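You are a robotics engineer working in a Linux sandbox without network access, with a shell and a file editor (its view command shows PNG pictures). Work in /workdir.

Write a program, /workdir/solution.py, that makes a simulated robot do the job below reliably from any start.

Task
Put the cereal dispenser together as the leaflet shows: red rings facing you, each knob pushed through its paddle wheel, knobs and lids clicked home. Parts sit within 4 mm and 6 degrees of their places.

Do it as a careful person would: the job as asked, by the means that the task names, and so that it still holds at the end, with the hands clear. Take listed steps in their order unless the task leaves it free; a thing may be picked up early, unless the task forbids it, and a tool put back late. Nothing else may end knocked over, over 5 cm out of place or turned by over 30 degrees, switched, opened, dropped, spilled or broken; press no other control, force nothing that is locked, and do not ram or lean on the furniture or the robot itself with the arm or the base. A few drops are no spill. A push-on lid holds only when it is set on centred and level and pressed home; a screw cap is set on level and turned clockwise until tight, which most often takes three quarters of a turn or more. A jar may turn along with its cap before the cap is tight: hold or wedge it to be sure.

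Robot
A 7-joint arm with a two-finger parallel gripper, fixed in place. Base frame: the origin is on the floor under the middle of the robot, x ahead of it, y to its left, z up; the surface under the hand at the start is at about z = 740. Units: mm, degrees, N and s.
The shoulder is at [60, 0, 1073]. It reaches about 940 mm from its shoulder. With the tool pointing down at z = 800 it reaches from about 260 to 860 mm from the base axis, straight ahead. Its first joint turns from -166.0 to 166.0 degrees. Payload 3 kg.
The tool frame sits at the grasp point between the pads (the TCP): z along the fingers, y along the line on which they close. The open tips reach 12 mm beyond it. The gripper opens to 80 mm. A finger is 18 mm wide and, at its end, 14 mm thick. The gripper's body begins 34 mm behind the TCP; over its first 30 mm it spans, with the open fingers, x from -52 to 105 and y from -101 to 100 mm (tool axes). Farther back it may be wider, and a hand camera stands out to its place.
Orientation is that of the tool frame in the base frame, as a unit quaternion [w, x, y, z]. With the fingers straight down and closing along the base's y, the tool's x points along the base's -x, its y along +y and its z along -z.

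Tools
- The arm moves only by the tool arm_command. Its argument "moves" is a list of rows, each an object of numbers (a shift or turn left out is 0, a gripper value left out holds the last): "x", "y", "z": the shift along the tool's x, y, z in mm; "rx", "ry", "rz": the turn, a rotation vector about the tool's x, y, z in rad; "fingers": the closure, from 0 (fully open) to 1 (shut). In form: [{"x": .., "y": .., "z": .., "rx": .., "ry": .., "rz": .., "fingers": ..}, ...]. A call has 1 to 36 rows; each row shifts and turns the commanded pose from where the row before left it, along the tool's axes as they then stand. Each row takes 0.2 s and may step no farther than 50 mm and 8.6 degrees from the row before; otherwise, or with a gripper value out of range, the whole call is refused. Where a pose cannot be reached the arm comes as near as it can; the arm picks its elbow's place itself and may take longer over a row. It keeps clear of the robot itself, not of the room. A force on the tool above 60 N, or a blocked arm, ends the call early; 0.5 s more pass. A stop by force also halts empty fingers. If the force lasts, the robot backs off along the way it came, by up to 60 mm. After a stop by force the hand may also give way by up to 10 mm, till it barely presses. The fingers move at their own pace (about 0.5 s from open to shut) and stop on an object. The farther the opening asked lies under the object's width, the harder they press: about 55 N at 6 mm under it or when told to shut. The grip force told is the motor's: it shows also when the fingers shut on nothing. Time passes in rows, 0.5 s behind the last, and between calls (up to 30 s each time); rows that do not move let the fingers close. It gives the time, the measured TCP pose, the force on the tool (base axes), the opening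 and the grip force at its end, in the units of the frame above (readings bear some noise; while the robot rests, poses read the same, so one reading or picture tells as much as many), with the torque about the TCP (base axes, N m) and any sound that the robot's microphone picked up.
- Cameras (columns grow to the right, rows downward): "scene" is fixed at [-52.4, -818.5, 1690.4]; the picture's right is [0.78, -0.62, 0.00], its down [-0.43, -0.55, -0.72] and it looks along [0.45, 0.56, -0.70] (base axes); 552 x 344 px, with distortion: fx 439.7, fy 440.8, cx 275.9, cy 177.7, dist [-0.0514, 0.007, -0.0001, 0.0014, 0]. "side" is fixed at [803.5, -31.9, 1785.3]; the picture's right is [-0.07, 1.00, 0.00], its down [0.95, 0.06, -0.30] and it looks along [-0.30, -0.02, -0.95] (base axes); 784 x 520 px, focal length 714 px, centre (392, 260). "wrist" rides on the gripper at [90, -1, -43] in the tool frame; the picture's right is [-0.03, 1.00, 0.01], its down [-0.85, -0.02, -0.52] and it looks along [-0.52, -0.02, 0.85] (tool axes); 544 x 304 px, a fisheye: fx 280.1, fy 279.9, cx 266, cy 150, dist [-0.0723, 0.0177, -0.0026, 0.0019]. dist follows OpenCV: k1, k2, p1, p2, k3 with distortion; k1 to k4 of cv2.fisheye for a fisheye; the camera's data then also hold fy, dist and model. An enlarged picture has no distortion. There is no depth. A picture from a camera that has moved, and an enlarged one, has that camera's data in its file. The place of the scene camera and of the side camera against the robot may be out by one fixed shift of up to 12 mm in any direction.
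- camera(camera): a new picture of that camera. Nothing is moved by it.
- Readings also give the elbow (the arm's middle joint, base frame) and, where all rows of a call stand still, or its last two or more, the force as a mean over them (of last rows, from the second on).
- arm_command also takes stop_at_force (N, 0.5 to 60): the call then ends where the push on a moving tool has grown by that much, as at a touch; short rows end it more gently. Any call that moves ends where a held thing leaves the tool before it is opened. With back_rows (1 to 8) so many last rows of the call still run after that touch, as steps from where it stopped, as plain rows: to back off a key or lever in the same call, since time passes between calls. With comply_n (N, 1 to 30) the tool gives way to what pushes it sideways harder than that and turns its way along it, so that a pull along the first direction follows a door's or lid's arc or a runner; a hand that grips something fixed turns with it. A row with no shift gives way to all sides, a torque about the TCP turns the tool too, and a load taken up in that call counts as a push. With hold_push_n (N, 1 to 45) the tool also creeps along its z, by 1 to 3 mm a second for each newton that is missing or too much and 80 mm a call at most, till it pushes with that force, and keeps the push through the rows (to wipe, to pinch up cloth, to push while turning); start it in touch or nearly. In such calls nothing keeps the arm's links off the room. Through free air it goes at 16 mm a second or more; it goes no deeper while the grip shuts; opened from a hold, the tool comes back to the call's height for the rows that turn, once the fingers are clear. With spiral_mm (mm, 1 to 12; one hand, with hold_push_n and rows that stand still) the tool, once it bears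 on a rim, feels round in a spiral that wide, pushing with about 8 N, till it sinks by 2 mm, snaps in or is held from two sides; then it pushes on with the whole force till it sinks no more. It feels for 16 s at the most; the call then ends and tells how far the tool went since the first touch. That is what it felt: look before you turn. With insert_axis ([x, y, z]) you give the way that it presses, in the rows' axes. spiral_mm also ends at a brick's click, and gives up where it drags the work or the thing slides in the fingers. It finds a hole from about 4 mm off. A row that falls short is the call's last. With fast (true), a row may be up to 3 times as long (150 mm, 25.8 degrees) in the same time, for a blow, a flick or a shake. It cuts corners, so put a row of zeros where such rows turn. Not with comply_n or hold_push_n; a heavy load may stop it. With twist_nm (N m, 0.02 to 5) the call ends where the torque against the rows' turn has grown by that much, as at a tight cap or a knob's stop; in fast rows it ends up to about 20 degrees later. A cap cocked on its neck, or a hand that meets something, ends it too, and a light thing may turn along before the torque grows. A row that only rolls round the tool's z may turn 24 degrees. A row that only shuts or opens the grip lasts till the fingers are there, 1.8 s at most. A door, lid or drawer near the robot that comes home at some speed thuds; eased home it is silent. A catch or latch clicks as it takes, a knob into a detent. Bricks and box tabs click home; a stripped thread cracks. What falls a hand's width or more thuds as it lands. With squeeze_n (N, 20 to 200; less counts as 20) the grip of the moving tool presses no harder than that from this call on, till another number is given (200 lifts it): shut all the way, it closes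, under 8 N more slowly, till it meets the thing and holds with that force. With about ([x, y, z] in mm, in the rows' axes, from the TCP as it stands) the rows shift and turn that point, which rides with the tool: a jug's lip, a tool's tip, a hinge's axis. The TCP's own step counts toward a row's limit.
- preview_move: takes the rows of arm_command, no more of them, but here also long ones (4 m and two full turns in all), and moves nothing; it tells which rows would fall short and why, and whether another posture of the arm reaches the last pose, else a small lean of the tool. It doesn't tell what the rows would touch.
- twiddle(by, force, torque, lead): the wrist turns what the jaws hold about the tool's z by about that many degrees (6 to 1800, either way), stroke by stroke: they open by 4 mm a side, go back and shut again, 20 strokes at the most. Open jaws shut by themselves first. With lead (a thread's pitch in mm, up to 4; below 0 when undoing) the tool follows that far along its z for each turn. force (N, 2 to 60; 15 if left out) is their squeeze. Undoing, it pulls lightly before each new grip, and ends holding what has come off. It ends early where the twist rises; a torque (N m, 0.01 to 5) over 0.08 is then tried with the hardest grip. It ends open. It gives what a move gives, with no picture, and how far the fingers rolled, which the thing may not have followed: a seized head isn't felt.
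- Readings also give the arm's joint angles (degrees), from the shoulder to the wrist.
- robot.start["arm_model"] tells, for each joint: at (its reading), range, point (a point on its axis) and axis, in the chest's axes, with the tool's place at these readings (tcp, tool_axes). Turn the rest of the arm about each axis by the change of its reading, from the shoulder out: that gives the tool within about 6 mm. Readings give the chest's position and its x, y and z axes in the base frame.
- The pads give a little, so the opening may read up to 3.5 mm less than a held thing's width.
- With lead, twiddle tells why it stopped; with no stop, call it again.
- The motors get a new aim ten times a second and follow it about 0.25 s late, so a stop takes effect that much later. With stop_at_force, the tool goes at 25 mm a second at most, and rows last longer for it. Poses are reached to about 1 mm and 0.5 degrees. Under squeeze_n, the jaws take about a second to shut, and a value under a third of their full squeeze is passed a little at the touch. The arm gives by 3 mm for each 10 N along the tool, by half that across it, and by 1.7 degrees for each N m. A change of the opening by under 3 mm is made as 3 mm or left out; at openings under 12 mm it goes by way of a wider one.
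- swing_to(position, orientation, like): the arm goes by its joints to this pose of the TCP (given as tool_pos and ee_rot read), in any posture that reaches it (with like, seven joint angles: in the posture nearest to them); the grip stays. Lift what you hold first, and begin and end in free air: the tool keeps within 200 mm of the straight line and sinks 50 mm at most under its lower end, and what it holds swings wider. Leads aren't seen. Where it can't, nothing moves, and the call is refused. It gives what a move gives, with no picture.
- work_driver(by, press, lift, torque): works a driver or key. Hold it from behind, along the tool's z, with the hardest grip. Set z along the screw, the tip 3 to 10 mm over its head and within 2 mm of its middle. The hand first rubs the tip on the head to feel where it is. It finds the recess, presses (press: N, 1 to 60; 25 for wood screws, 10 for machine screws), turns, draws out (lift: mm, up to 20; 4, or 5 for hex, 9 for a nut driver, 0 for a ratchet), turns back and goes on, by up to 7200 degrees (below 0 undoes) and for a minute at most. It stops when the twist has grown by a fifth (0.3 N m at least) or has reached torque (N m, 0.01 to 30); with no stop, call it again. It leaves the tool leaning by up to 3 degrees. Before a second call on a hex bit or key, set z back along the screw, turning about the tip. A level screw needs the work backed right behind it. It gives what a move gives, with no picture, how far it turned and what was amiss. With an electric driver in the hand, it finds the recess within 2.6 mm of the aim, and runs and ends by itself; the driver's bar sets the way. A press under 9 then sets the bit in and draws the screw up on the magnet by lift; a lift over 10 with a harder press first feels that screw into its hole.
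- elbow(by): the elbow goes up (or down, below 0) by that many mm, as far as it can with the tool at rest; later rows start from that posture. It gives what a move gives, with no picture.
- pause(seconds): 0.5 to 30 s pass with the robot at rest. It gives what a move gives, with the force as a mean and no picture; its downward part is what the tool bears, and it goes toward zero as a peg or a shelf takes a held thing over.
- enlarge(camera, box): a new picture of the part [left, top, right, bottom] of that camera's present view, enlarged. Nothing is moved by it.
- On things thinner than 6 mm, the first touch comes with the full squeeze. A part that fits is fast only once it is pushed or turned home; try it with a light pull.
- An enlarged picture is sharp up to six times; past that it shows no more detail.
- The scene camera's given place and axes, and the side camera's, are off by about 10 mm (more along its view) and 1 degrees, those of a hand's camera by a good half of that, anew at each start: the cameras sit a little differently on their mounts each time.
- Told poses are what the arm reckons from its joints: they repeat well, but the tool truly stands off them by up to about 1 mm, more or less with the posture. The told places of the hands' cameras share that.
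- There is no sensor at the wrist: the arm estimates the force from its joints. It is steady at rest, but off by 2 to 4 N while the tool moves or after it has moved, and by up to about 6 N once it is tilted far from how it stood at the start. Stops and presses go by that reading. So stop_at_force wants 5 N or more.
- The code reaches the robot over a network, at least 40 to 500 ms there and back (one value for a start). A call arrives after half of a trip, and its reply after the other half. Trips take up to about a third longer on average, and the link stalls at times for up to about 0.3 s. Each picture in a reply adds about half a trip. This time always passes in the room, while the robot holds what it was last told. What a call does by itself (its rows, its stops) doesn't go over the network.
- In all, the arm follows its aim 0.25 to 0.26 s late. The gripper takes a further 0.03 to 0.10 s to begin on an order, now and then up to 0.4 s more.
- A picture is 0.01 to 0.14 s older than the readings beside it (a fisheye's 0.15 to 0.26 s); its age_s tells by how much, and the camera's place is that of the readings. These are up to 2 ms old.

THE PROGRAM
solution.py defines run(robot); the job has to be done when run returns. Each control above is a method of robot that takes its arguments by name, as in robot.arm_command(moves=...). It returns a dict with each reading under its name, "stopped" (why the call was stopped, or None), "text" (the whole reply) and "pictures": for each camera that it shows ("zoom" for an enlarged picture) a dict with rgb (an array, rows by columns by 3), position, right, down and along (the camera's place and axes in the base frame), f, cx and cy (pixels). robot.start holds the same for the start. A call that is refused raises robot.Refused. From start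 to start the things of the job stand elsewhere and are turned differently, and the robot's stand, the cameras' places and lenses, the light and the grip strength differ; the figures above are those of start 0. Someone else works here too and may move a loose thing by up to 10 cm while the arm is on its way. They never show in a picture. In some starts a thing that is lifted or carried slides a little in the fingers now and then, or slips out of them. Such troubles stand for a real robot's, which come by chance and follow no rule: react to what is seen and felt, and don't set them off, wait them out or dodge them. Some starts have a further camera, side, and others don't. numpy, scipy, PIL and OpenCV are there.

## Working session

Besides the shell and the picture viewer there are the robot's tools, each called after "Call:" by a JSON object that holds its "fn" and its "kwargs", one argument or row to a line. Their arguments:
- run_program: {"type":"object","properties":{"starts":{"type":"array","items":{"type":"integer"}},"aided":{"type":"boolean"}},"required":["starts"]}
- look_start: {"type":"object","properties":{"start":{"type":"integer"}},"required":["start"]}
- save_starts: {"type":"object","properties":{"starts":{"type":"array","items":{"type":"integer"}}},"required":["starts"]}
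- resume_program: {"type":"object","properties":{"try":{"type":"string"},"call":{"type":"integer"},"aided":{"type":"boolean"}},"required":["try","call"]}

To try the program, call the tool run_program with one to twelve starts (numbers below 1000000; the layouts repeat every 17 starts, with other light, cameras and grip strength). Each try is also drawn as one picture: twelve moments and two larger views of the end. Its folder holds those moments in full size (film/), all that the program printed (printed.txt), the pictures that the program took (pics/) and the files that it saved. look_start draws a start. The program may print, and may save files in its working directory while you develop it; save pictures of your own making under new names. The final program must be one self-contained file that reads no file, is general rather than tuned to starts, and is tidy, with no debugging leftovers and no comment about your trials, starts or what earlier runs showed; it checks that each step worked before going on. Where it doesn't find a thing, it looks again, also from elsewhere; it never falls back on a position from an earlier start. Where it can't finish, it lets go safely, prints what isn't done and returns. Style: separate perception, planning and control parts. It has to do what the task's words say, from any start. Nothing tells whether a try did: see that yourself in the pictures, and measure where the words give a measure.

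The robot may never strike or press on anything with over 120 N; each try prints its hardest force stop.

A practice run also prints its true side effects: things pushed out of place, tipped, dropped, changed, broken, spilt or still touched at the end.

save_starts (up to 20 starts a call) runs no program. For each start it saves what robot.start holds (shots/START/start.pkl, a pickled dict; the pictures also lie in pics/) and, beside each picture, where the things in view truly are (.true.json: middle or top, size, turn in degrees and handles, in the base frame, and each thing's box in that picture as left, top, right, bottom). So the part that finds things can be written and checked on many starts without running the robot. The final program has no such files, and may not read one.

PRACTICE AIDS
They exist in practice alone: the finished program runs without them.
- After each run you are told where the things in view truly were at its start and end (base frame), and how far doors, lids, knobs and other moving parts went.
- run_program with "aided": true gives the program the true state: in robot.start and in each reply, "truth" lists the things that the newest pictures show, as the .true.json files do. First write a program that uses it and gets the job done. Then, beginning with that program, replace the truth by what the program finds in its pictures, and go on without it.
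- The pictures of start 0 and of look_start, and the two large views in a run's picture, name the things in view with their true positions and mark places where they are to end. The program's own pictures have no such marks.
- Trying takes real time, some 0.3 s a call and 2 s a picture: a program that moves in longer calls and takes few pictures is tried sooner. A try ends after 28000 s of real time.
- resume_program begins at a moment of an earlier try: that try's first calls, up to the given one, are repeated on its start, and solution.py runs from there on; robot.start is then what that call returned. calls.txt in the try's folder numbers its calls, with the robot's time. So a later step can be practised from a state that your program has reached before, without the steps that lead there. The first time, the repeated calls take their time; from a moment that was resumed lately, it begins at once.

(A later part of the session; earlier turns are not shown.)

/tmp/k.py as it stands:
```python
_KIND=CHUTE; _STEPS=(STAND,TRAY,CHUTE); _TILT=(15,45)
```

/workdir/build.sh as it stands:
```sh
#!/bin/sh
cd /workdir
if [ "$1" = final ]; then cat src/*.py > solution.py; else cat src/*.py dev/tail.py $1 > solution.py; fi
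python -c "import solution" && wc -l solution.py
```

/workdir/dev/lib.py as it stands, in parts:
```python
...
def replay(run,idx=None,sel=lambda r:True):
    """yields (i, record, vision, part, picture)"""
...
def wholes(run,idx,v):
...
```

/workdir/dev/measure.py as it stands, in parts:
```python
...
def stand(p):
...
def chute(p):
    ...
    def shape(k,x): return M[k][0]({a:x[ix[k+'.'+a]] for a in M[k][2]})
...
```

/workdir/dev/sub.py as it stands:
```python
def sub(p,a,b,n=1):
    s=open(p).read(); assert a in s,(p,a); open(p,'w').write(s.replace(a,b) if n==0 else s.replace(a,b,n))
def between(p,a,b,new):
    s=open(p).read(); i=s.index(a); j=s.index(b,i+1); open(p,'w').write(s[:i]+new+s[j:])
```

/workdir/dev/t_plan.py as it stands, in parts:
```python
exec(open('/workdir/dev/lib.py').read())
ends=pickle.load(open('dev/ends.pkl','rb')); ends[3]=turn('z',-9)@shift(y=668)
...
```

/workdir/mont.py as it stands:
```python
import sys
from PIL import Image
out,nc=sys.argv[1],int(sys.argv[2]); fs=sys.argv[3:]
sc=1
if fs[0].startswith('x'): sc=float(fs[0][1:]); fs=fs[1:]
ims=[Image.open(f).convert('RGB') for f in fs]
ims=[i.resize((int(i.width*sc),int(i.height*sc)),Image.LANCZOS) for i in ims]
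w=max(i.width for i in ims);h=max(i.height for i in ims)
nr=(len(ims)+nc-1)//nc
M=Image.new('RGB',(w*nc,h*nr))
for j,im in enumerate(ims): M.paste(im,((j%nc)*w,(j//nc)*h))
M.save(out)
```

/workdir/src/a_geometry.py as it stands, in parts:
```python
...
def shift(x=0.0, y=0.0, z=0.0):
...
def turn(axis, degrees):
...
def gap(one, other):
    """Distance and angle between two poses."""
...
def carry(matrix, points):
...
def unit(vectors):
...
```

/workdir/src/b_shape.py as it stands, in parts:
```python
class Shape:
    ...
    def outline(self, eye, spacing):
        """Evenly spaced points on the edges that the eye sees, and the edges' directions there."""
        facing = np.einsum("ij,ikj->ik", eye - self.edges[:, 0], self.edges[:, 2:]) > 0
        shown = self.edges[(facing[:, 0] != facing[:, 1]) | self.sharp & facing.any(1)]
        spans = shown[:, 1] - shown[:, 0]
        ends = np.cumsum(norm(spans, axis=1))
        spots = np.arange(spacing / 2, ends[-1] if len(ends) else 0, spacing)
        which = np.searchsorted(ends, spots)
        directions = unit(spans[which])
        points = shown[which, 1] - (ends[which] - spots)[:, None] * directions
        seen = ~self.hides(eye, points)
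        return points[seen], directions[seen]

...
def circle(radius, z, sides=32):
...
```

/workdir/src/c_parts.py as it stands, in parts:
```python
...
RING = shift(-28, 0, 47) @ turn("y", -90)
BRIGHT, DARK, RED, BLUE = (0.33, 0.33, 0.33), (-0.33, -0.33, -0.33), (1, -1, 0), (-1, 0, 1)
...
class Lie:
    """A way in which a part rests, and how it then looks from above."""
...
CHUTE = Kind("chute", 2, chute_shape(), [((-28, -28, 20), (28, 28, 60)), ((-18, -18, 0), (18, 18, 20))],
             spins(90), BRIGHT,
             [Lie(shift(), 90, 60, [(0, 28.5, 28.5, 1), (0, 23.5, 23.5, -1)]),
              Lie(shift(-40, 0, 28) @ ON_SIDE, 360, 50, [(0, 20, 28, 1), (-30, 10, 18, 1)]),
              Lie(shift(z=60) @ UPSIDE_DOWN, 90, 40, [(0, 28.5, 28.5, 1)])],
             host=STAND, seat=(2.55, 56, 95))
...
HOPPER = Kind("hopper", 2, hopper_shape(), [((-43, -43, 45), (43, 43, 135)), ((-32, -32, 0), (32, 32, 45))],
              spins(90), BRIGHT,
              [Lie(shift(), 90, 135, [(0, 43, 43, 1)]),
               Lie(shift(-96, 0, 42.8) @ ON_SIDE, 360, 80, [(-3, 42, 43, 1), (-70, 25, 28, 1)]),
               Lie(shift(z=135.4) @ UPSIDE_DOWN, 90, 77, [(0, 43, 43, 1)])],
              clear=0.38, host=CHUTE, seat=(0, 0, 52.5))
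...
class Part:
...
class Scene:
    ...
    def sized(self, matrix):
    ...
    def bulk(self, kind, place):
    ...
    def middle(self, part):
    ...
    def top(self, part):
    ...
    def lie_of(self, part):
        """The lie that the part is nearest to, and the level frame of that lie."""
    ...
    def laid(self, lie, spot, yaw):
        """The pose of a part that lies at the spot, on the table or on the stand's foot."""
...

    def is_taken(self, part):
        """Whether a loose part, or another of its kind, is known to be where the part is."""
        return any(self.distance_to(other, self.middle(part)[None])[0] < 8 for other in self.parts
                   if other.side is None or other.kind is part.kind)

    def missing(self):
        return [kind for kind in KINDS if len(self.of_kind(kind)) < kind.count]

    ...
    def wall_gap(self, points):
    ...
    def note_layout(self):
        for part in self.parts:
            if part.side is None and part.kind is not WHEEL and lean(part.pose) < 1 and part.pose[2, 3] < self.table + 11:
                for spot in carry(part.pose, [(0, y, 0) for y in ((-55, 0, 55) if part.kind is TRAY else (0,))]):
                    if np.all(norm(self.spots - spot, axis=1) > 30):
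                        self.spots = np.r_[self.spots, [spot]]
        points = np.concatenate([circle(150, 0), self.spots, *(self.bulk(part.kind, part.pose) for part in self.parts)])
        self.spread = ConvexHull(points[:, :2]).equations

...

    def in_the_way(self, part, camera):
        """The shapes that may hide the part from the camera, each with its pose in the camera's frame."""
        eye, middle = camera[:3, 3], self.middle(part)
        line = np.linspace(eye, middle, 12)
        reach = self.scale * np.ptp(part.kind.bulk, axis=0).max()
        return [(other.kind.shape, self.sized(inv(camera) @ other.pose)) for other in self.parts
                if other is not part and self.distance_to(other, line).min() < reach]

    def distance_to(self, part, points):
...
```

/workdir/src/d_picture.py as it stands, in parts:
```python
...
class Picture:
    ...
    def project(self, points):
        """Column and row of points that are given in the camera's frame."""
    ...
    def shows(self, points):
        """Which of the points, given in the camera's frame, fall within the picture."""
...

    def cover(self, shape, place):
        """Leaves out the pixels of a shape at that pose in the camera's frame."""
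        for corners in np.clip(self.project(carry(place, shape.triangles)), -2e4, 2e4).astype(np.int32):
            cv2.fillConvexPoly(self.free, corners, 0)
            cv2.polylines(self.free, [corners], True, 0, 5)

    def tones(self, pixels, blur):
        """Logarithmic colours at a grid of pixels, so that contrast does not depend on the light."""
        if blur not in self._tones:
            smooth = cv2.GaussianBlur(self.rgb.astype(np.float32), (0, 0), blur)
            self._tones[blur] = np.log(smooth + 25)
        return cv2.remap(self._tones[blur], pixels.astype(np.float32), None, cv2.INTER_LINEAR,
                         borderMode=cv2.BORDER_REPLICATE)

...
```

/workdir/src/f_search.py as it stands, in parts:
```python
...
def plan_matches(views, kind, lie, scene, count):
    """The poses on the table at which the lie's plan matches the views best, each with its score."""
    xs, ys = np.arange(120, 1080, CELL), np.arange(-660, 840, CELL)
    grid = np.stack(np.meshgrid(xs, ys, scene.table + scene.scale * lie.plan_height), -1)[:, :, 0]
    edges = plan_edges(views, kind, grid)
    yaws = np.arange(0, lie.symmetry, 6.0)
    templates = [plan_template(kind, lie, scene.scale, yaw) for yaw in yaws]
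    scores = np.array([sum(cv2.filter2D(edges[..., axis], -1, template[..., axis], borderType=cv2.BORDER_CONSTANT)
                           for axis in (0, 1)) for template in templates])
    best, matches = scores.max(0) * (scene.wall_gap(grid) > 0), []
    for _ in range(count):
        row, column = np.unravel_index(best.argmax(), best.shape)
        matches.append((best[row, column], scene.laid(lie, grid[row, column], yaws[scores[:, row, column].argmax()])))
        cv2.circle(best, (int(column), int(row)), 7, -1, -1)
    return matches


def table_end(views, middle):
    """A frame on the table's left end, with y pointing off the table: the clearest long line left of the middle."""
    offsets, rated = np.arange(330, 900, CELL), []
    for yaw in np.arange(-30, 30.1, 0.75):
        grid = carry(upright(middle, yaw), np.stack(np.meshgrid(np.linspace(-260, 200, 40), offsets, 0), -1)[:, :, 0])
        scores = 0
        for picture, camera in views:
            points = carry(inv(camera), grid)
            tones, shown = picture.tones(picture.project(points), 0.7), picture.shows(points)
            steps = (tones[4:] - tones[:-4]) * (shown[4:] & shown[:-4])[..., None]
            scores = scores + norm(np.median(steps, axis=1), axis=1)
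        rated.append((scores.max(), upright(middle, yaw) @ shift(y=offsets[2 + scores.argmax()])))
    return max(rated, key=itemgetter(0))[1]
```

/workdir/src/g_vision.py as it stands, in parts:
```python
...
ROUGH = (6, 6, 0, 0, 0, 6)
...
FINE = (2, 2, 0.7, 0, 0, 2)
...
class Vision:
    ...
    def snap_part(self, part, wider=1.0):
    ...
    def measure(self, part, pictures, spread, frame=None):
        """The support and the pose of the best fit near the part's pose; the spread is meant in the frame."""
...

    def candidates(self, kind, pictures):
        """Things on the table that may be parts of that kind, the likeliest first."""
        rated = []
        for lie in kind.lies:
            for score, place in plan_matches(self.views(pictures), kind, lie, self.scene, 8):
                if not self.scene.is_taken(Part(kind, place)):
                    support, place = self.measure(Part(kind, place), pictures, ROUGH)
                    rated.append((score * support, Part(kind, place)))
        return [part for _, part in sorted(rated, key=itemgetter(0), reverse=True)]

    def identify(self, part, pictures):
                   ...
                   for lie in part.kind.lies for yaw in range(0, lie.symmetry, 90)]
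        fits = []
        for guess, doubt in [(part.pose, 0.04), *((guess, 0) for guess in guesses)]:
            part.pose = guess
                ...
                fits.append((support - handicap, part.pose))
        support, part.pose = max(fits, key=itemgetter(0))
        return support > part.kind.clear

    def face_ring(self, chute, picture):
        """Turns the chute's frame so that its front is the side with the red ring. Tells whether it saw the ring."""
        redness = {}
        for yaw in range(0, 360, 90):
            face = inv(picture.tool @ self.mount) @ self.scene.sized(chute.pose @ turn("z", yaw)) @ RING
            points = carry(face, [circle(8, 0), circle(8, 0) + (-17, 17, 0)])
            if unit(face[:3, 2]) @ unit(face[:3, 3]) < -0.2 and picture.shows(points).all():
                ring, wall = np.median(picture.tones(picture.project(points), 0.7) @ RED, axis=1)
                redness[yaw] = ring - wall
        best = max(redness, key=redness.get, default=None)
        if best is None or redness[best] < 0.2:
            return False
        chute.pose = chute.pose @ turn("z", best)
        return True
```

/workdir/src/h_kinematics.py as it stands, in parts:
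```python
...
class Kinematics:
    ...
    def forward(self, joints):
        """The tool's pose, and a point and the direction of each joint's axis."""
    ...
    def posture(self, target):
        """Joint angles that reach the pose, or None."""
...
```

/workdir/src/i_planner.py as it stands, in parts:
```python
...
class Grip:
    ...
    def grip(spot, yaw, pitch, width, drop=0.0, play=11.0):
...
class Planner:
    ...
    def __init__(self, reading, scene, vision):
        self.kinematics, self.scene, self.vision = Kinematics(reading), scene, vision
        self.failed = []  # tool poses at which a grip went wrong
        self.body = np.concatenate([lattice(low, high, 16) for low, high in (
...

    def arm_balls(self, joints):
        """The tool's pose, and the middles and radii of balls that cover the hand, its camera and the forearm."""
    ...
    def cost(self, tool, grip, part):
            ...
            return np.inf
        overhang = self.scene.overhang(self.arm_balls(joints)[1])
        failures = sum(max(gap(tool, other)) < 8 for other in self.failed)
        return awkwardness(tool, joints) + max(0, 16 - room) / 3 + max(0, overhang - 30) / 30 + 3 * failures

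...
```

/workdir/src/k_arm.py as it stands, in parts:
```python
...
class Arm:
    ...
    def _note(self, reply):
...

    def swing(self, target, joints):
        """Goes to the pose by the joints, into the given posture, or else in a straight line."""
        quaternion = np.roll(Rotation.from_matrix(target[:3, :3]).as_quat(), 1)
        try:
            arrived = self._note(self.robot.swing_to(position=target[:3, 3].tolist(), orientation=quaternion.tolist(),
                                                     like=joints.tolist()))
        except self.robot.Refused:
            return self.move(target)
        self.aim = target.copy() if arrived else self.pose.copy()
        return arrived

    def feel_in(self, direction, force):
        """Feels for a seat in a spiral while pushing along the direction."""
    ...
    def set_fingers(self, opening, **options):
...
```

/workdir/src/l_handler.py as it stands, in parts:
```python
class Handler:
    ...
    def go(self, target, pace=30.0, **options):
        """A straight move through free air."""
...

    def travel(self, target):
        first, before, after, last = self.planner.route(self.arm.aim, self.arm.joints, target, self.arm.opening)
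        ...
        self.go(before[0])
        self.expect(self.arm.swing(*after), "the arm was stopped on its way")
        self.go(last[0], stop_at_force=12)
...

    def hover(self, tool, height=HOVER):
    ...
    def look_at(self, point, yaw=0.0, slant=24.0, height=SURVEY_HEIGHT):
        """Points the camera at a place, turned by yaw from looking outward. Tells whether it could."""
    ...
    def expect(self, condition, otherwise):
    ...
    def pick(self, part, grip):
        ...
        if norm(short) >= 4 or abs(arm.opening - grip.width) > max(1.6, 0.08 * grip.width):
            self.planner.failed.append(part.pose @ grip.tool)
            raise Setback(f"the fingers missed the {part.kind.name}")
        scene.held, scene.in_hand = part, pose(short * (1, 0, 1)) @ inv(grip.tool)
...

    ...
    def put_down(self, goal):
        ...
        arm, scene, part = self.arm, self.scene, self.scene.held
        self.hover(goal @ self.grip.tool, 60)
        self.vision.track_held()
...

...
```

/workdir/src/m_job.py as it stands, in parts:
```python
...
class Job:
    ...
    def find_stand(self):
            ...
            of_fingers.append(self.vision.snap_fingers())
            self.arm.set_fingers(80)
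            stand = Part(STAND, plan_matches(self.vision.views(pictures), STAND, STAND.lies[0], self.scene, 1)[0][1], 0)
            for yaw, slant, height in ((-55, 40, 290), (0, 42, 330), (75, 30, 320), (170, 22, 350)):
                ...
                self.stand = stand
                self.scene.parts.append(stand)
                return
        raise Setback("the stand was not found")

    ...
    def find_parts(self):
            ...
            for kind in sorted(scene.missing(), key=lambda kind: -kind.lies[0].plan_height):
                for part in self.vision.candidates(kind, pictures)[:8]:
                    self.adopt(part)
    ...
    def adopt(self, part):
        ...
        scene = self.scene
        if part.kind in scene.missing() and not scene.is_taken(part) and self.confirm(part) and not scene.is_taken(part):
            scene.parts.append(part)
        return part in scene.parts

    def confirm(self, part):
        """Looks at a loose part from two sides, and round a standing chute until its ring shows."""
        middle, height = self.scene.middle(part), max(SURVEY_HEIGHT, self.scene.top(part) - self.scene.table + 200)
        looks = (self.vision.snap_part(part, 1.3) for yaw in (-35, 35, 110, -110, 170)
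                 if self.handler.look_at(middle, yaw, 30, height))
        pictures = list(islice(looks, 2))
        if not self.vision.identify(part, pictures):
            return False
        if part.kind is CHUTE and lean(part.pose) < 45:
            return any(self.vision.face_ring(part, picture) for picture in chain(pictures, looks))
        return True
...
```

```bash
cd /workdir && cat > /tmp/e.py <<'EOF'
exec(open('dev/sub.py').read())
P='src/f_search.py'
between(P,'    best, matches = scores.max(0)','    for _ in range(count)','''    best, matches = scores.max(0) * scene.may_hold(kind, grid), []
''')
sub(P,'def table_end(','''def outline_contrast(picture, shape, place, offsets, grain):
    """How clear the edges under a shape's outline are, for each shift of its pose in the camera's frame."""
    points, directions = shape.outline(inv(place)[:3, 3], 3 * grain)
    points, along = carry(place, points), unit(directions @ place[:3, :3].T)
    moved = points + offsets[:, None]
    across, along = (np.sum((picture.tones(picture.project(moved + grain * way), blur) -
                             picture.tones(picture.project(moved - grain * way), blur)) ** 2, axis=-1)
                     for way in (unit(np.cross(points, along)), along)
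                     for blur in [np.ceil(0.3 * grain * picture.focal / norm(place[:3, 3]))])
    return np.mean(picture.shows(moved) * across / (across + 4 * along + 0.004), axis=1)


def outline_matches(views, kind, scene, spot):
    """The poses about a spot, in any lie, at which the kind's outline matches the views, the best first."""
    grain = np.ptp(kind.bulk, axis=0).max() / 22
    offsets = 1.5 * grain * np.array(list(product(range(-8, 9), range(-8, 9), [0])))
    views = sorted(views, key=lambda view: -unit(carry(inv(view[1]), spot))[2])[:3]
    rated = []
    for lie in kind.lies:
        for yaw in range(0, lie.symmetry, 10):
            place = scene.laid(lie, spot, yaw)
            scores = sum(outline_contrast(picture, kind.shape, scene.sized(inv(camera) @ place),
                                          offsets @ camera[:3, :3], grain) for picture, camera in views)
            rated.append((scores.max(), scene.laid(lie, spot + offsets[scores.argmax()], yaw)))
    return [place for _, place in sorted(rated, key=itemgetter(0), reverse=True)]


def table_end(''')
sub(P,'''    across, along = (np.sum((picture.tones(picture.project(moved + grain * way), blur) -
                             picture.tones(picture.project(moved - grain * way), blur)) ** 2, axis=-1)
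                     for way in (unit(np.cross(points, along)), along)
                     for blur in [np.ceil(0.3 * grain * picture.focal / norm(place[:3, 3]))])
    return np.mean(picture.shows(moved) * across / (across + 4 * along + 0.004), axis=1)
''','''    blur = np.ceil(0.3 * grain * picture.focal / norm(place[:3, 3]))

    def contrast(way):
        one, other = (picture.tones(picture.project(moved + side * way), blur) for side in (grain, -grain))
        return np.sum((one - other) ** 2, axis=-1)

    across = contrast(unit(np.cross(points, along)))
    return np.mean(picture.shows(moved) * across / (across + 4 * contrast(along) + 0.004), axis=1)
''')
P='src/c_parts.py'
between(P,'    def is_taken(','    def missing(','''    def may_hold(self, kind, points):
        """Where a missing part of that kind can be: near the kit, and not in a loose part or in its like."""
        flat = np.reshape(points, (-1, 3))
        free = [self.distance_to(part, flat) > 8 for part in self.parts if part.side is None or part.kind is kind]
        return np.all([self.overhang(flat) < 150, self.wall_gap(flat) > 0, *free], axis=0).reshape(points.shape[:-1])

''')
between(P,'        points = np.concatenate([circle(150','    def in_the_way','''        self.bound([circle(150, 0), self.spots, *(self.bulk(part.kind, part.pose) for part in self.parts)])

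    def bound(self, clouds):
        self.spread = ConvexHull(np.concatenate(clouds)[:, :2]).equations

    def overhang(self, points):
        """How far the points reach out beyond the kit, to where the leaflet and other things stand."""
        return (points[:, :2] @ self.spread[:, :2].T + self.spread[:, 2]).max(1)

''')
P='src/i_planner.py'
sub(P,'self.scene.overhang(self.arm_balls(joints)[1])','self.scene.overhang(self.arm_balls(joints)[1]).max()')
sub(P,'self.failed = []  # tool poses at which a grip went wrong','self.tried = []  # tool poses that were used before, so that a second attempt differs from the first')
sub(P,'failures = sum(max(gap(tool, other)) < 8 for other in self.failed)','repeats = sum(max(gap(tool, other)) < 8 for other in self.tried)')
sub(P,'3 * failures','2 * repeats')
P='src/g_vision.py'
between(P,'    def candidates(','        fits = []\n        for guess, doubt','''    def candidates(self, kind, pictures, fallen):
        """Things on the table that may be parts of that kind, as laid out or also fallen; the likeliest first."""
        scene, views, rated = self.scene, self.views(pictures), []
        for lie in kind.lies if fallen else kind.lies[:1]:
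            for score, place in plan_matches(views, kind, lie, scene, 8):
                part = Part(kind, place)
                if all(norm(scene.middle(part) - scene.middle(other)) > 15 for _, other in rated):
                    if fallen:
                        score, part.pose = 1, outline_matches(views, kind, scene, scene.middle(part))[0]
                    support, part.pose = self.measure(part, pictures, ROUGH)
                    rated.append((score * support, part))
        return [part for _, part in sorted(rated, key=itemgetter(0), reverse=True)]

    def identify(self, part, pictures):
        """Finds how a loose part lies, level or leaning on something. Tells whether it is such a part at all."""
        guesses = outline_matches(self.views(pictures), part.kind, self.scene, self.scene.middle(part))[:4]
''')
P='src/k_arm.py'
between(P,'        """Goes to the pose by the joints','        self.aim = target.copy() if arrived','''        """Goes to the pose by the joints, into the given posture."""
        quaternion = np.roll(Rotation.from_matrix(target[:3, :3]).as_quat(), 1)
        arrived = self._note(self.robot.swing_to(position=target[:3, 3].tolist(), orientation=quaternion.tolist(),
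                                                 like=joints.tolist()))
''')
P='src/l_handler.py'
sub(P,'''    def travel(self''','''    def swing(self, target, joints):
        """A move by the joints through free air; in short stages if the arm finds no way in one."""
        arm = self.arm
        try:
            self.expect(arm.swing(target, joints), "the arm was stopped on its way")
        except arm.robot.Refused:
            for stage in np.linspace(arm.joints, joints, 2 + int(np.abs(joints - arm.joints).max() / 20))[1:]:
                with suppress(arm.robot.Refused):
                    self.expect(arm.swing(self.planner.kinematics.forward(stage)[0], stage), "the arm was stopped")
            self.go(target)

    def travel(self''')
sub(P,'''        self.expect(self.arm.swing(*after), "the arm was stopped on its way")''','        self.swing(*after)')
sub(P,'''            self.planner.failed.append(part.pose @ grip.tool)
''','')
sub(P,'''        arm.set_fingers(80)
        self.hover(part''','''        self.planner.tried.append(part.pose @ grip.tool)
        arm.set_fingers(80)
        self.hover(part''')
sub(P,'''        self.hover(goal @ self.grip.tool, 60)''','''        self.planner.tried.append(goal @ self.grip.tool)
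        self.hover(goal @ self.grip.tool, 60)''')
P='src/m_job.py'
sub(P,'''                self.scene.parts.append(stand)
''','''                self.scene.parts.append(stand)
                self.scene.bound([carry(stand.pose, circle(450, 0))])
''')
sub(P,'candidates(kind, pictures)[:8]','candidates(kind, pictures, fallen=bool(known or yaw))[:5]')
between(P,'        if part.kind in scene.missing() and not scene.is_taken','            scene.parts.append(part)\n        return part in','''        wanted = part.kind in scene.missing() and scene.may_hold(part.kind, scene.middle(part))
        if wanted and self.confirm(part) and scene.may_hold(part.kind, scene.middle(part)):
''')
sub(P,'if not self.vision.identify(part, pictures):','if not (pictures and self.vision.identify(part, pictures)):')
EOF
python /tmp/e.py; cat > /tmp/t.py <<'EOF'
exec(open('/workdir/dev/lib.py').read())
for oi,K,idx in ((58,CHUTE,(315,318,321,324,328,331)),(58,CHUTE,(386,389,392,395,399,402)),(0,HOPPER,(37,41,44,48,52))):
  (i,r,v,part,p),=replay('024_start7',[oi]); sc=v.scene; sc.parts.remove(part); ps=wholes('024_start7',idx,v); t=time.time()
  sc.note_layout() if oi else sc.bound([carry(sc.parts[0].pose,circle(450,0))])
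  print([(round(v.measure(c,ps,FINE)[0]*100),K.lies.index(sc.lie_of(c)[0]),*sc.middle(c)[:2].round().astype(int).tolist()) for c in v.candidates(K,ps,True)[:6]],time.time()-t)
EOF
python /tmp/t.py
```

```text
[(36, 1, 883, -302), (28, 1, 373, -345), (27, 1, 895, -188), (28, 2, 888, -182), (26, 1, 403, -230), (26, 0, 879, -233)] 32.847217082977295
[(45, 1, 899, -136), (38, 1, 884, -295), (39, 1, 884, -295), (39, 1, 884, -295), (38, 1, 884, -297), (36, 1, 903, -185)] 33.303467988967896
[(65, 0, 894, 297), (65, 0, 894, 297), (65, 0, 893, 297), (65, 0, 893, 297), (65, 0, 894, 297), (65, 0, 893, 297)] 24.530071258544922
```

```bash
cd /workdir && cat > /tmp/t.py <<'EOF'
exec(open('/workdir/dev/lib.py').read())
K=CHUTE
(i,r,v,part,p),=replay('024_start7',[58]); sc=v.scene; sc.parts.remove(part); ps=wholes('024_start7',(315,318,321,324,328,331),v); sc.note_layout()
for lie in K.lies: print([(round(s*100),*sc.middle(Part(K,P))[:2].round().astype(int).tolist()) for s,P in plan_matches(v.views(ps),K,lie,sc,8)])
c=Part(K,outline_matches(v.views(ps),K,sc,np.array([527,436,774.]))[0]); s,P=v.measure(c,ps,ROUGH); print(s,sc.middle(c),[v.measure(c,[p],ROUGH)[0] for p in ps])
ims=[]
for p in ps[:4]:
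    u=p.project(carry(inv(p.tool@v.mount),sc.middle(c))).astype(int); im=cv2.resize(p.rgb[...,::-1],None,fx=3,fy=3)
    pl=sc.sized(inv(p.tool@v.mount)@c.pose); pts,_=K.shape.outline(inv(pl)[:3,3],5)
    for w in p.project(carry(pl,pts)): cv2.circle(im,tuple(np.rint(w*3+1).astype(int).tolist()),1,(0,0,255),-1)
    ims.append(cv2.getRectSubPix(im,(300,300),(float(u[0]*3),float(u[1]*3))))
cv2.imwrite('v/m.png',np.hstack(ims))
EOF
python /tmp/t.py
```

```text
[(35, 879, -171), (30, 855, -162), (29, 900, -177), (27, 681, -327), (25, 849, -189), (25, 384, -315), (23, 390, -216), (23, 537, 429)]
[(43, 858, -284), (38, 858, -280), (37, 705, -278), (36, 519, 436), (36, 880, -293), (33, 929, -134), (32, 518, 437), (32, 728, -372)]
[(44, 738, -387), (43, 876, -294), (38, 858, -282), (37, 894, -306), (34, 654, -228), (33, 528, 438), (33, 459, -51), (31, 711, -285)]
0.2300458645541596 [513.4  439.46 773.67] [np.float64(0.23856888951562666), np.float64(0.2493470067963593), np.float64(0.2689335713942907), np.float64(0.22688090337932362), 0.0, 0.0]
```

View /workdir/v/m.png

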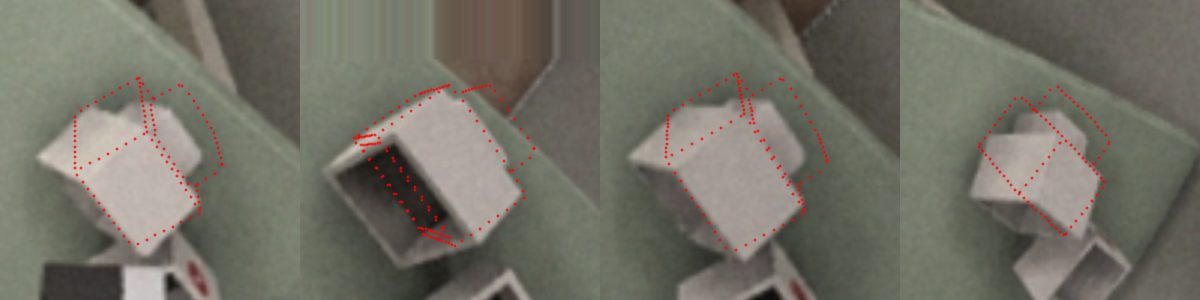

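```bash
cd /workdir && cat > /tmp/e.py <<'EOF'
exec(open('dev/sub.py').read())
sub('src/c_parts.py','''              Lie(shift(-40, 0, 28)''','''              Lie(shift(-35, 0, 14.8) @ turn("y", 61), 360, 48, [(0, 31, 28, 1), (17, 12, 24, -1)], steady=False),
              Lie(shift(-40, 0, 28)''')
between('src/g_vision.py','        scene, views, rated = self.scene','    def identify(','''        scene, views, rated, distinct = self.scene, self.views(pictures), [], []
        for lie in kind.lies if fallen else kind.lies[:1]:
            for score, place in plan_matches(views, kind, lie, scene, 5 if fallen and kind.lies[1:] else 8):
                if fallen:
                    place = outline_matches(views, kind, scene, scene.middle(Part(kind, place)))[0]
                support, place = self.measure(Part(kind, place), pictures, ROUGH)
                rated.append((score * support, Part(kind, place)))
        for _, part in sorted(rated, key=itemgetter(0), reverse=True):
            if all(norm(scene.middle(part) - scene.middle(other)) > 20 for other in distinct):
                distinct.append(part)
        return distinct

''')
EOF
python /tmp/e.py; cat > /tmp/t.py <<'EOF'
exec(open('/workdir/dev/lib.py').read())
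for oi,K,idx in ((58,CHUTE,(315,318,321,324,328,331)),(58,CHUTE,(386,389,392,395,399,402))):
  (i,r,v,part,p),=replay('024_start7',[oi]); sc=v.scene; sc.parts.remove(part); ps=wholes('024_start7',idx,v); t=time.time()
  sc.note_layout() if oi else sc.bound([carry(sc.parts[0].pose,circle(450,0))])
  print([(round(v.measure(c,ps,FINE)[0]*100),K.lies.index(sc.lie_of(c)[0]),*sc.middle(c)[:2].round().astype(int).tolist()) for c in v.candidates(K,ps,True)[:6]],time.time()-t)
EOF
python /tmp/t.py; cat > dev/ids.sh <<'EOF'
#!/bin/bash
# ids.sh RUN kind [n]: identifications after the first setback
for d in /workdir/runs/$1*; do echo "-- $(basename $d)"; sed -n '/SETBACK/,$p' $d/log.txt | grep -B1 "   id $2" | grep -v '^--' | paste - - | sed -E "s/\[[^]]*\] at//; s/$2//g; s/[ \t]+/ /g" | head -${3:-8}; done
EOF
chmod +x dev/ids.sh; echo "_KIND=HOPPER; _STEPS=(STAND,TRAY,CHUTE,HOPPER); _TILT=(10,25)" > /tmp/k.py; cat dev/x_drop.py /tmp/k.py > /tmp/x.py; ./build.sh /tmp/x.py
```

```text
[(55, 1, 527, 436), (30, 1, 874, -286), (33, 1, 930, -194), (28, 1, 905, -188), (24, 1, 713, -346), (18, 1, 710, -416)] 59.22500920295715
[(53, 1, 527, 436), (36, 2, 875, -295), (38, 2, 879, -132), (34, 1, 899, -240), (34, 1, 907, -181), (21, 2, 297, -131)] 58.87521195411682
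1760 solution.py
```

Call:
{"fn": "run_program", "kwargs": {
  "starts": [0,9,4],
  "aided": true
}}

```text
start 0: the program ran to its end; ended at 524 s after 350 calls; force stops 0; side effects: none; picture: runs/025_start0/film.png
truly, at the start (base frame, mm): dispenser stand middle [599.0, -103.0, 798.0], turned -96.0 degrees; crumb tray middle [417.0, -48.0, 749.0], turned 81.0 degrees; chute middle [417.0, 179.0, 770.0], turned -95.0 degrees; paddle wheel middle [549.0, 245.0, 770.0], turned 87.0 degrees; clear hopper middle [658.0, 156.0, 808.0], turned -23.0 degrees; chute middle [461.0, 256.0, 770.0], turned -74.0 degrees; paddle wheel middle [544.0, 165.0, 770.0], turned 87.0 degrees; clear hopper middle [669.0, 302.0, 808.0], turned 43.0 degrees; wing knob middle [389.0, -242.0, 748.0], turned -118.0 degrees; square lid middle [595.0, -339.0, 757.0], turned -96.0 degrees; wing knob middle [317.0, -316.0, 748.0], turned -92.0 degrees; square lid middle [425.0, -343.0, 757.0], turned -105.0 degrees; wheel rest middle [547.0, 205.0, 746.0], turned -93.0 degrees
truly, at the end (base frame, mm): dispenser stand middle [599.0, -103.0, 798.0], turned -96.0 degrees; crumb tray middle [589.0, -101.0, 765.0], turned 84.0 degrees; chute middle [608.0, -47.0, 865.0], turned -97.0 degrees; paddle wheel middle [547.0, 245.0, 770.0], turned 88.0 degrees; clear hopper middle [596.0, -159.0, 956.0], turned -6.0 degrees; chute middle [596.0, -159.0, 865.0], turned -96.0 degrees; paddle wheel middle [543.0, 166.0, 770.0], turned 87.0 degrees; clear hopper middle [608.0, -48.0, 956.0], turned -97.0 degrees; wing knob middle [389.0, -242.0, 748.0], turned -118.0 degrees; square lid middle [595.0, -339.0, 757.0], turned -96.0 degrees; wing knob middle [317.0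, -316.0, 748.0], turned -92.0 degrees; square lid middle [425.0, -343.0, 757.0], turned -105.0 degrees
Setback: the hopper slipped out of the fingers.
The dispenser is put together.

start 9: the program ran to its end; ended at 1582 s after 794 calls; force stops 0; side effects: none; picture: runs/025_start9/film.png
truly, at the start (base frame, mm): dispenser stand middle [550.0, 95.0, 803.0], turned -78.0 degrees; crumb tray middle [375.0, 49.0, 758.0], turned -78.0 degrees; chute middle [339.0, 262.0, 777.0], turned -64.0 degrees; paddle wheel middle [433.0, 368.0, 778.0], turned 101.0 degrees; clear hopper middle [623.0, 310.0, 813.0], turned 162.0 degrees; chute middle [322.0, 428.0, 777.0], turned -83.0 degrees; paddle wheel middle [447.0, 295.0, 778.0], turned 101.0 degrees; clear hopper middle [552.0, 431.0, 813.0], turned 84.0 degrees; wing knob middle [414.0, -93.0, 757.0], turned -87.0 degrees; square lid middle [551.0, -104.0, 765.0], turned -21.0 degrees; wing knob middle [373.0, -164.0, 757.0], turned -82.0 degrees; square lid middle [442.0, -251.0, 765.0], turned 54.0 degrees; wheel rest middle [440.0, 331.0, 756.0], turned -79.0 degrees
truly, at the end (base frame, mm): dispenser stand middle [552.0, 95.0, 803.0], turned -78.0 degrees; crumb tray middle [542.0, 93.0, 773.0], turned 102.0 degrees; chute middle [328.0, 171.0, 777.0], turned -61.0 degrees; paddle wheel middle [433.0, 368.0, 778.0], turned 101.0 degrees; clear hopper middle [623.0, 310.0, 813.0], turned 162.0 degrees; chute middle [565.0, 44.0, 866.0], turned -78.0 degrees; paddle wheel middle [447.0, 295.0, 778.0], turned 101.0 degrees; clear hopper middle [552.0, 431.0, 813.0], turned 84.0 degrees; wing knob middle [414.0, -93.0, 757.0], turned -87.0 degrees; square lid middle [551.0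, -104.0, 765.0], turned -21.0 degrees; wing knob middle [373.0, -164.0, 757.0], turned -82.0 degrees; square lid middle [442.0, -251.0, 765.0], turned 54.0 degrees
Setback: the chute is not where it was.
Setback: the chute is not where it was.
Setback: not found: chute.
Setback: not found: chute.
Not done: chute (left), hopper (right), hopper (left).

start 4: the program ran to its end; ended at 786 s after 442 calls; force stops 0; side effects: none; picture: runs/025_start4/film.png
truly, at the start (base frame, mm): dispenser stand middle [694.0, 72.0, 804.0], turned -75.0 degrees; crumb tray middle [513.0, 31.0, 757.0], turned -62.0 degrees; chute middle [426.0, 266.0, 778.0], turned -79.0 degrees; paddle wheel middle [567.0, 344.0, 778.0], turned 82.0 degrees; clear hopper middle [834.0, 345.0, 814.0], turned 40.0 degrees; chute middle [560.0, 453.0, 778.0], turned -36.0 degrees; paddle wheel middle [561.0, 267.0, 778.0], turned 82.0 degrees; clear hopper middle [697.0, 453.0, 814.0], turned -154.0 degrees; wing knob middle [489.0, -129.0, 756.0], turned -72.0 degrees; square lid middle [759.0, -235.0, 765.0], turned -62.0 degrees; wing knob middle [545.0, -262.0, 756.0], turned -95.0 degrees; square lid middle [602.0, -171.0, 765.0], turned -105.0 degrees; thumb nut middle [598.0, -368.0, 757.0], turned -106.0 degrees; thumb nut middle [532.0, -409.0, 757.0], turned -89.0 degrees
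truly, at the end (base frame, mm): dispenser stand middle [697.0, 73.0, 804.0], turned -76.0 degrees; crumb tray middle [687.0, 70.0, 773.0], turned -76.0 degrees; chute middle [713.0, 20.0, 871.0], turned -75.0 degrees; paddle wheel middle [567.0, 344.0, 778.0], turned 82.0 degrees; clear hopper middle [713.0, 19.0, 959.0], turned 15.0 degrees; chute middle [686.0, 126.0, 871.0], turned -75.0 degrees; paddle wheel middle [561.0, 267.0, 778.0], turned 82.0 degrees; clear hopper middle [685.0, 126.0, 959.0], turned -75.0 degrees; wing knob middle [489.0, -129.0, 756.0], turned -72.0 degrees; square lid middle [759.0, -235.0, 765.0], turned -62.0 degrees; wing knob middle [545.0, -262.0, 756.0], turned -95.0 degrees; square lid middle [602.0, -171.0, 765.0], turned -105.0 degrees
Setback: the hopper slipped out of the fingers.
The dispenser is put together.
```

```bash
cd /workdir && dev/ids.sh 025_start[04] hopper 4; dev/ids.sh 025_start9 chute 7; grep -B4 'not where' runs/025_start9/log.txt | cut -c1-130
```

```text
-- 025_start0
 o46 sup 0.71 [632.1 182.4 741.9] 61.6 id True lie 0 lean 0 floor 0
 o48 sup 0.70 [667.2 303.5 742. ] 41.1 id True lie 0 lean 0 floor 1
-- 025_start4
 o52 sup 0.20 [581.7 474.3 790.6] 8.9 id False lie 1 lean 0 floor -1
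 o66 sup 0.72 [833.9 344.4 749.2] 40.4 id True lie 0 lean 0 floor 0
 o68 sup 0.63 [580. 417.2 790.9] 152.5 id True lie 1 lean 0 floor -0
 o82 sup 0.61 [441.6 160. 790.9] -61.5 id True lie 1 lean 0 floor -0
-- 025_start9
 o34 sup 0.79 [321.6 428.9 750.3] 6.7 id True lie 0 lean 0 floor -0
 o36 sup 0.36 [351.5 270.5 774.8] 18.0 id False lie 1 lean 7 floor 7
 o50 sup 0.74 [327.9 171. 751.7] 29.6 id True lie 0 lean 0 floor 1
 o52 sup 0.30 [229. 204. 764.9] -121.2 id False lie 2 lean 2 floor -11
 o54 sup 0.25 [ 520.8 -379.9 748.4] 1.4 id False lie 0 lean 0 floor -2
 o56 sup 0.31 [221. -42.9 776.9] 1.7 id False lie 2 lean 0 floor -0
 o58 sup 0.80 [328.1 171.1 751.2] 29.6 id True lie 0 lean 0 floor 0
    o26 chute sup 0.84 [ 0.2 -0.5 -0.2  0.   0.  -0.1] at [339.3 261.6 750.6] 26.1
  147 t262 _p/pick arm_c  [338.9, 262.1, 881.6] F [0.8, -0.5, 0.3] w 63.0 
  148 t265 pick/creep arm_c stop8 [338.8, 262.3, 836.3] F [0.7, -0.1, 0.2] w 63.0 
    o27 chute sup 0.13 [2.1 2.1 0.4 0.  0.  0.9] at [340.2 264.4 751. ] 27.0
!! SETBACK pick/sight the chute is not where it was
--
  353 t672 _p/pick arm_c  [565.7, 44.5, 969.3] F [1.1, 0.7, -0.3] w 80.0 
  354 t676 travel/swing swing  [156.5, -263.8, 883.3] F [1.8, -0.8, -1.8] w 80.0 
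  355 t678 hover/travel arm_c stop12 [156.3, -264.3, 852.7] F [0.9, -1.3, 0.0] w 80.0 
    o71 chute sup 0.26 [ 0.1  3.6 -5.6  0.2 -0.   0. ] at [ 242.8 -265.5  778.9] -32.3
!! SETBACK pick/sight the chute is not where it was
```

```bash
cd /workdir && dev/ids.sh 025_start9 chute 14 | tail -7; python mont.py v/m.png 4 x0.6 runs/025_start9/o0{49,50,63,64}.jpg
```

```text
 o60 sup 0.20 [196.7 -17. 776.5] -64.4 id False lie 2 lean 0 floor -0
 o62 sup 0.55 [ 237.1 -262. 778.7] -32.1 id True lie 2 lean 2 floor 1
 o90 sup 0.43 [ 219.9 -241.3 785.5] 79.3 id False lie 2 lean 13 floor 7
 o92 sup 0.82 [328. 171.2 750.6] 29.6 id True lie 0 lean 0 floor -0
 o94 sup 0.29 [243.5 129.7 776.5] 91.9 id False lie 2 lean 0 floor -0
 o96 sup 0.28 [214.8 134.2 776.3] 1.8 id False lie 2 lean 0 floor -1
 o98 sup 0.20 [216.5 121.5 776.4] 1.6 id False lie 2 lean 0 floor -1
```

View /workdir/v/m.png

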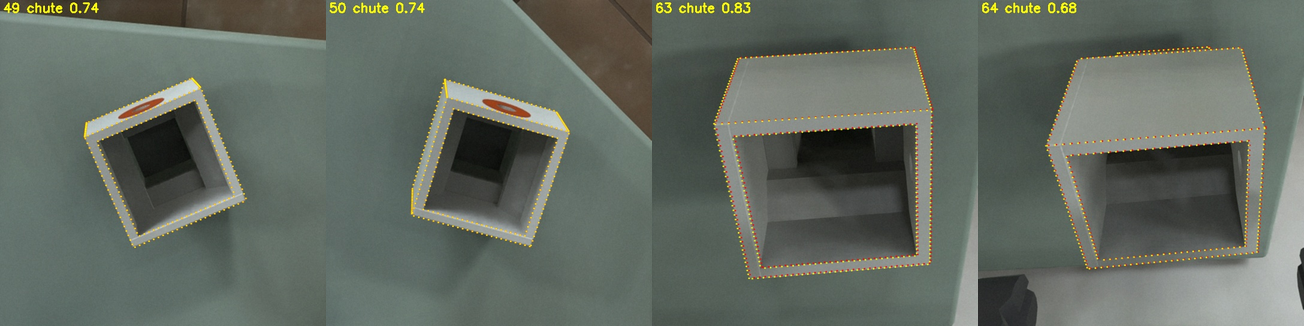

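```bash
cd /workdir && python mont.py v/m.png 4 x0.6 runs/025_start9/o0{61,62}.jpg runs/025_start4/o0{67,68}.jpg
```

```text
(no output)
```

View /workdir/v/m.png

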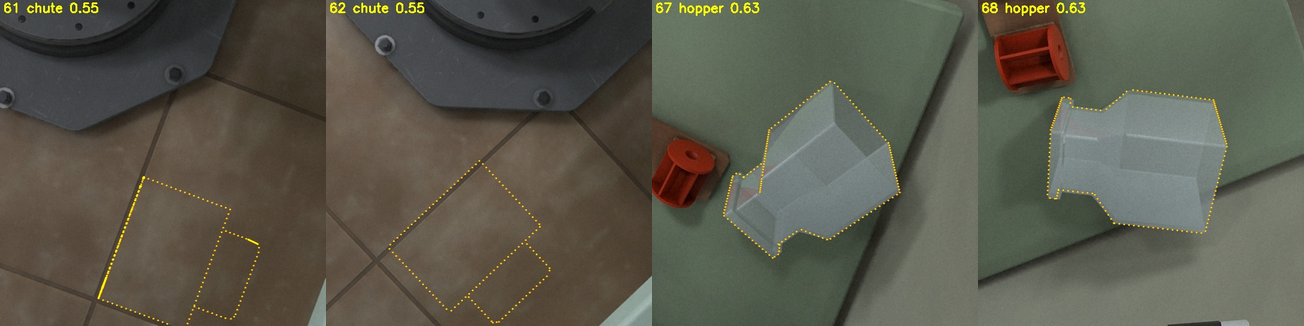

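```bash
cd /workdir && cat > /tmp/e.py <<'EOF'
exec(open('dev/sub.py').read())
between('src/b_shape.py','        ends = np.cumsum(','        seen = ~self.hides','''        lengths = norm(np.cross(spans, unit(shown[:, 0] - eye)), axis=1)
        ends = np.cumsum(lengths)
        spots = np.arange(spacing / 2, ends[-1] if len(ends) else 0, spacing)
        which = np.searchsorted(ends, spots)
        points = shown[which, 1] - ((ends[which] - spots) / lengths[which])[:, None] * spans[which]
''')
sub('src/b_shape.py','points[seen], directions[seen]','points[seen], unit(spans[which])[seen]')
between('src/d_picture.py','    def cover(','    def tones(','''    def area(self, shape, place, margin=0):
        """The pixels of a shape at that pose in the camera's frame, and those within a margin of them."""
        mask = np.zeros_like(self.free)
        for corners in np.clip(self.project(carry(place, shape.triangles)), -2e4, 2e4).astype(np.int32):
            cv2.fillConvexPoly(mask, corners, 1)
        return cv2.dilate(mask, np.ones((2 * margin + 1,) * 2)) > 0

    def cover(self, shape, place):
        self.free[self.area(shape, place, 2)] = 0

    def stands_out(self, shape, place):
        """By how much the colour within a shape differs from that around it."""
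        inside, near = (self.area(shape, place, margin) & (self.free > 0) for margin in (0, 15))
        if not (inside.any() and (near ^ inside).any()):
            return np.zeros(3)
        return np.log((np.median(self.rgb[inside], axis=0) + 25) / (np.median(self.rgb[near ^ inside], axis=0) + 25))

''')
P='src/g_vision.py'
s=open(P).read(); s=s[:s.index('        support, part.pose = max(fits, key=itemgetter(0))\n        return support > part.kind.clear\n\n    def face_ring')]+'''        support, part.pose = max(fits, key=itemgetter(0))
        steps = [picture.stands_out(part.kind.shape, self.scene.sized(inv(camera) @ part.pose))
                 for picture, camera in self.views(pictures)]
        tinted = not part.kind.tint or any(step @ part.kind.tint > 0 and norm(step) > 0.1 for step in steps)
        return support > part.kind.clear and tinted

    def face_ring(self, chute, pictures):
        """Turns the chute's frame so that its front is the side with the red ring, or the only side not seen bare."""
        possible = {0, 90, 180, 270}
        for picture, yaw in ((picture, yaw) for picture in pictures for yaw in range(0, 360, 90)):
            face = inv(picture.tool @ self.mount) @ self.scene.sized(chute.pose @ turn("z", yaw)) @ RING
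            points = carry(face, [circle(8, 0), circle(8, 0) + (-17, 17, 0)])
            if unit(face[:3, 2]) @ unit(face[:3, 3]) < -0.12 and picture.shows(points).all():
                ring, wall = np.median(picture.tones(picture.project(points), 0.7) @ RED, axis=1)
                if ring - wall > 0.2:
                    possible = {yaw}
                    break
                possible.discard(yaw)
        if len(possible) == 1:
            chute.pose = chute.pose @ turn("z", *possible)
        return len(possible) == 1


'''
open(P,'w').write(s)
between('src/m_job.py','        middle, height = self.scene.middle(part), max(','        pictures = list(islice','''        middle, top = self.scene.middle(part), self.scene.top(part) - self.scene.table
        looks = (self.vision.snap_part(part, 1.3) for yaw in (-35, 35, 100, -100, 170)
                 if self.handler.look_at(middle, yaw, 30, max(340, top + 220)))
''')
EOF
python /tmp/e.py; cat > /tmp/t.py <<'EOF'
exec(open('/workdir/dev/lib.py').read())
from collections import defaultdict
R=defaultdict(list)
for run in sorted(glob.glob('runs/02[345]*')):
    for i,r,v,part,p in replay(run[5:],sel=lambda r:'confirm' in r['where'] and r['sup']>.3):
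        if part.kind.tint:
            st=p.stands_out(part.kind.shape,v.scene.sized(inv(p.tool@v.mount)@r['found'])); R[part.kind.name,r['sup']>.56].append((st@part.kind.tint,norm(st)))
for k,x in sorted(R.items()): print(k,len(x),np.percentile(x,[0,5,50,100],axis=0).T.round(2).tolist())
EOF
python /tmp/t.py
```

```text
('chute', np.False_) 75 [[-0.78, -0.14, 0.04, 0.4], [0.02, 0.03, 0.14, 1.4]]
('chute', np.True_) 96 [[-0.18, -0.17, 0.25, 0.62], [0.05, 0.14, 0.44, 1.09]]
('hopper', np.False_) 10 [[0.02, 0.07, 0.2, 0.22], [0.05, 0.16, 0.35, 0.4]]
('hopper', np.True_) 107 [[0.14, 0.26, 0.34, 0.45], [0.26, 0.46, 0.59, 0.79]]
('lid', np.False_) 2 [[0.39, 0.39, 0.39, 0.39], [0.69, 0.69, 0.69, 0.7]]
('lid', np.True_) 113 [[0.4, 0.45, 0.5, 0.72], [0.7, 0.78, 0.88, 1.27]]
('paddle wheel', np.False_) 2 [[0.67, 0.68, 0.73, 0.79], [0.81, 0.82, 0.88, 0.94]]
('paddle wheel', np.True_) 108 [[0.49, 0.51, 0.61, 0.81], [0.4, 0.44, 0.68, 1.01]]
('wing knob', np.True_) 114 [[0.31, 0.34, 0.42, 0.64], [0.55, 0.6, 0.74, 1.12]]
```

```bash
cd /workdir && cat > /tmp/e.py <<'EOF'
exec(open('dev/sub.py').read())
between('src/d_picture.py','    def stands_out(','    def tones(','''    def stands_out(self, shape, place, tint):
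        """How much more of a tint the clearest part of a shape has than its surroundings."""
        inside, near = (self.area(shape, place, margin) & (self.free > 0) for margin in (0, 15))
        if not (inside.any() and (near ^ inside).any()):
            return 0.0
        tinted = np.log(cv2.blur(self.rgb, (5, 5)) + 25.0) @ tint
        return np.percentile(tinted[inside], 85) - np.median(tinted[near ^ inside])

''')
between('src/g_vision.py','        steps = [picture.stands_out','    def face_ring','''        return support > kind.clear and (not kind.tint or any(
            picture.stands_out(kind.shape, scene.sized(inv(camera) @ part.pose), kind.tint) > 0.17
            for picture, camera in views))

''')
sub('src/g_vision.py','''        guesses = outline_matches(self.views(pictures), part.kind, self.scene, self.scene.middle(part))[:4]
        fits = []
''','''        scene, kind, views, fits = self.scene, part.kind, self.views(pictures), []
        guesses = outline_matches(views, kind, scene, scene.middle(part))[:4]
''')
sub('/tmp/t.py',"@r['found']));","@r['found']),part.kind.tint);"); sub('/tmp/t.py','(st@part.kind.tint,norm(st))','st')
EOF
python /tmp/e.py; python /tmp/t.py; grep -n "face_ring" src/m_job.py; sed -i 's/return any(self.vision.face_ring(part, picture) for picture in chain(pictures, looks))/return self.vision.face_ring(part, chain(pictures, looks))/' src/m_job.py; ./build.sh
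```

```text
('chute', np.False_) 75 [-0.55, 0.02, 0.14, 0.5]
('chute', np.True_) 96 [0.33, 0.42, 0.48, 0.71]
('hopper', np.False_) 10 [0.25, 0.25, 0.29, 0.55]
('hopper', np.True_) 107 [0.22, 0.3, 0.38, 0.56]
('lid', np.False_) 2 [0.44, 0.44, 0.44, 0.44]
('lid', np.True_) 113 [0.44, 0.51, 0.57, 0.77]
('paddle wheel', np.False_) 2 [0.72, 0.73, 0.81, 0.89]
('paddle wheel', np.True_) 108 [0.54, 0.55, 0.6, 0.93]
('wing knob', np.True_) 114 [0.37, 0.44, 0.52, 0.77]
83:            return any(self.vision.face_ring(part, picture) for picture in chain(pictures, looks))
1761 solution.py
```

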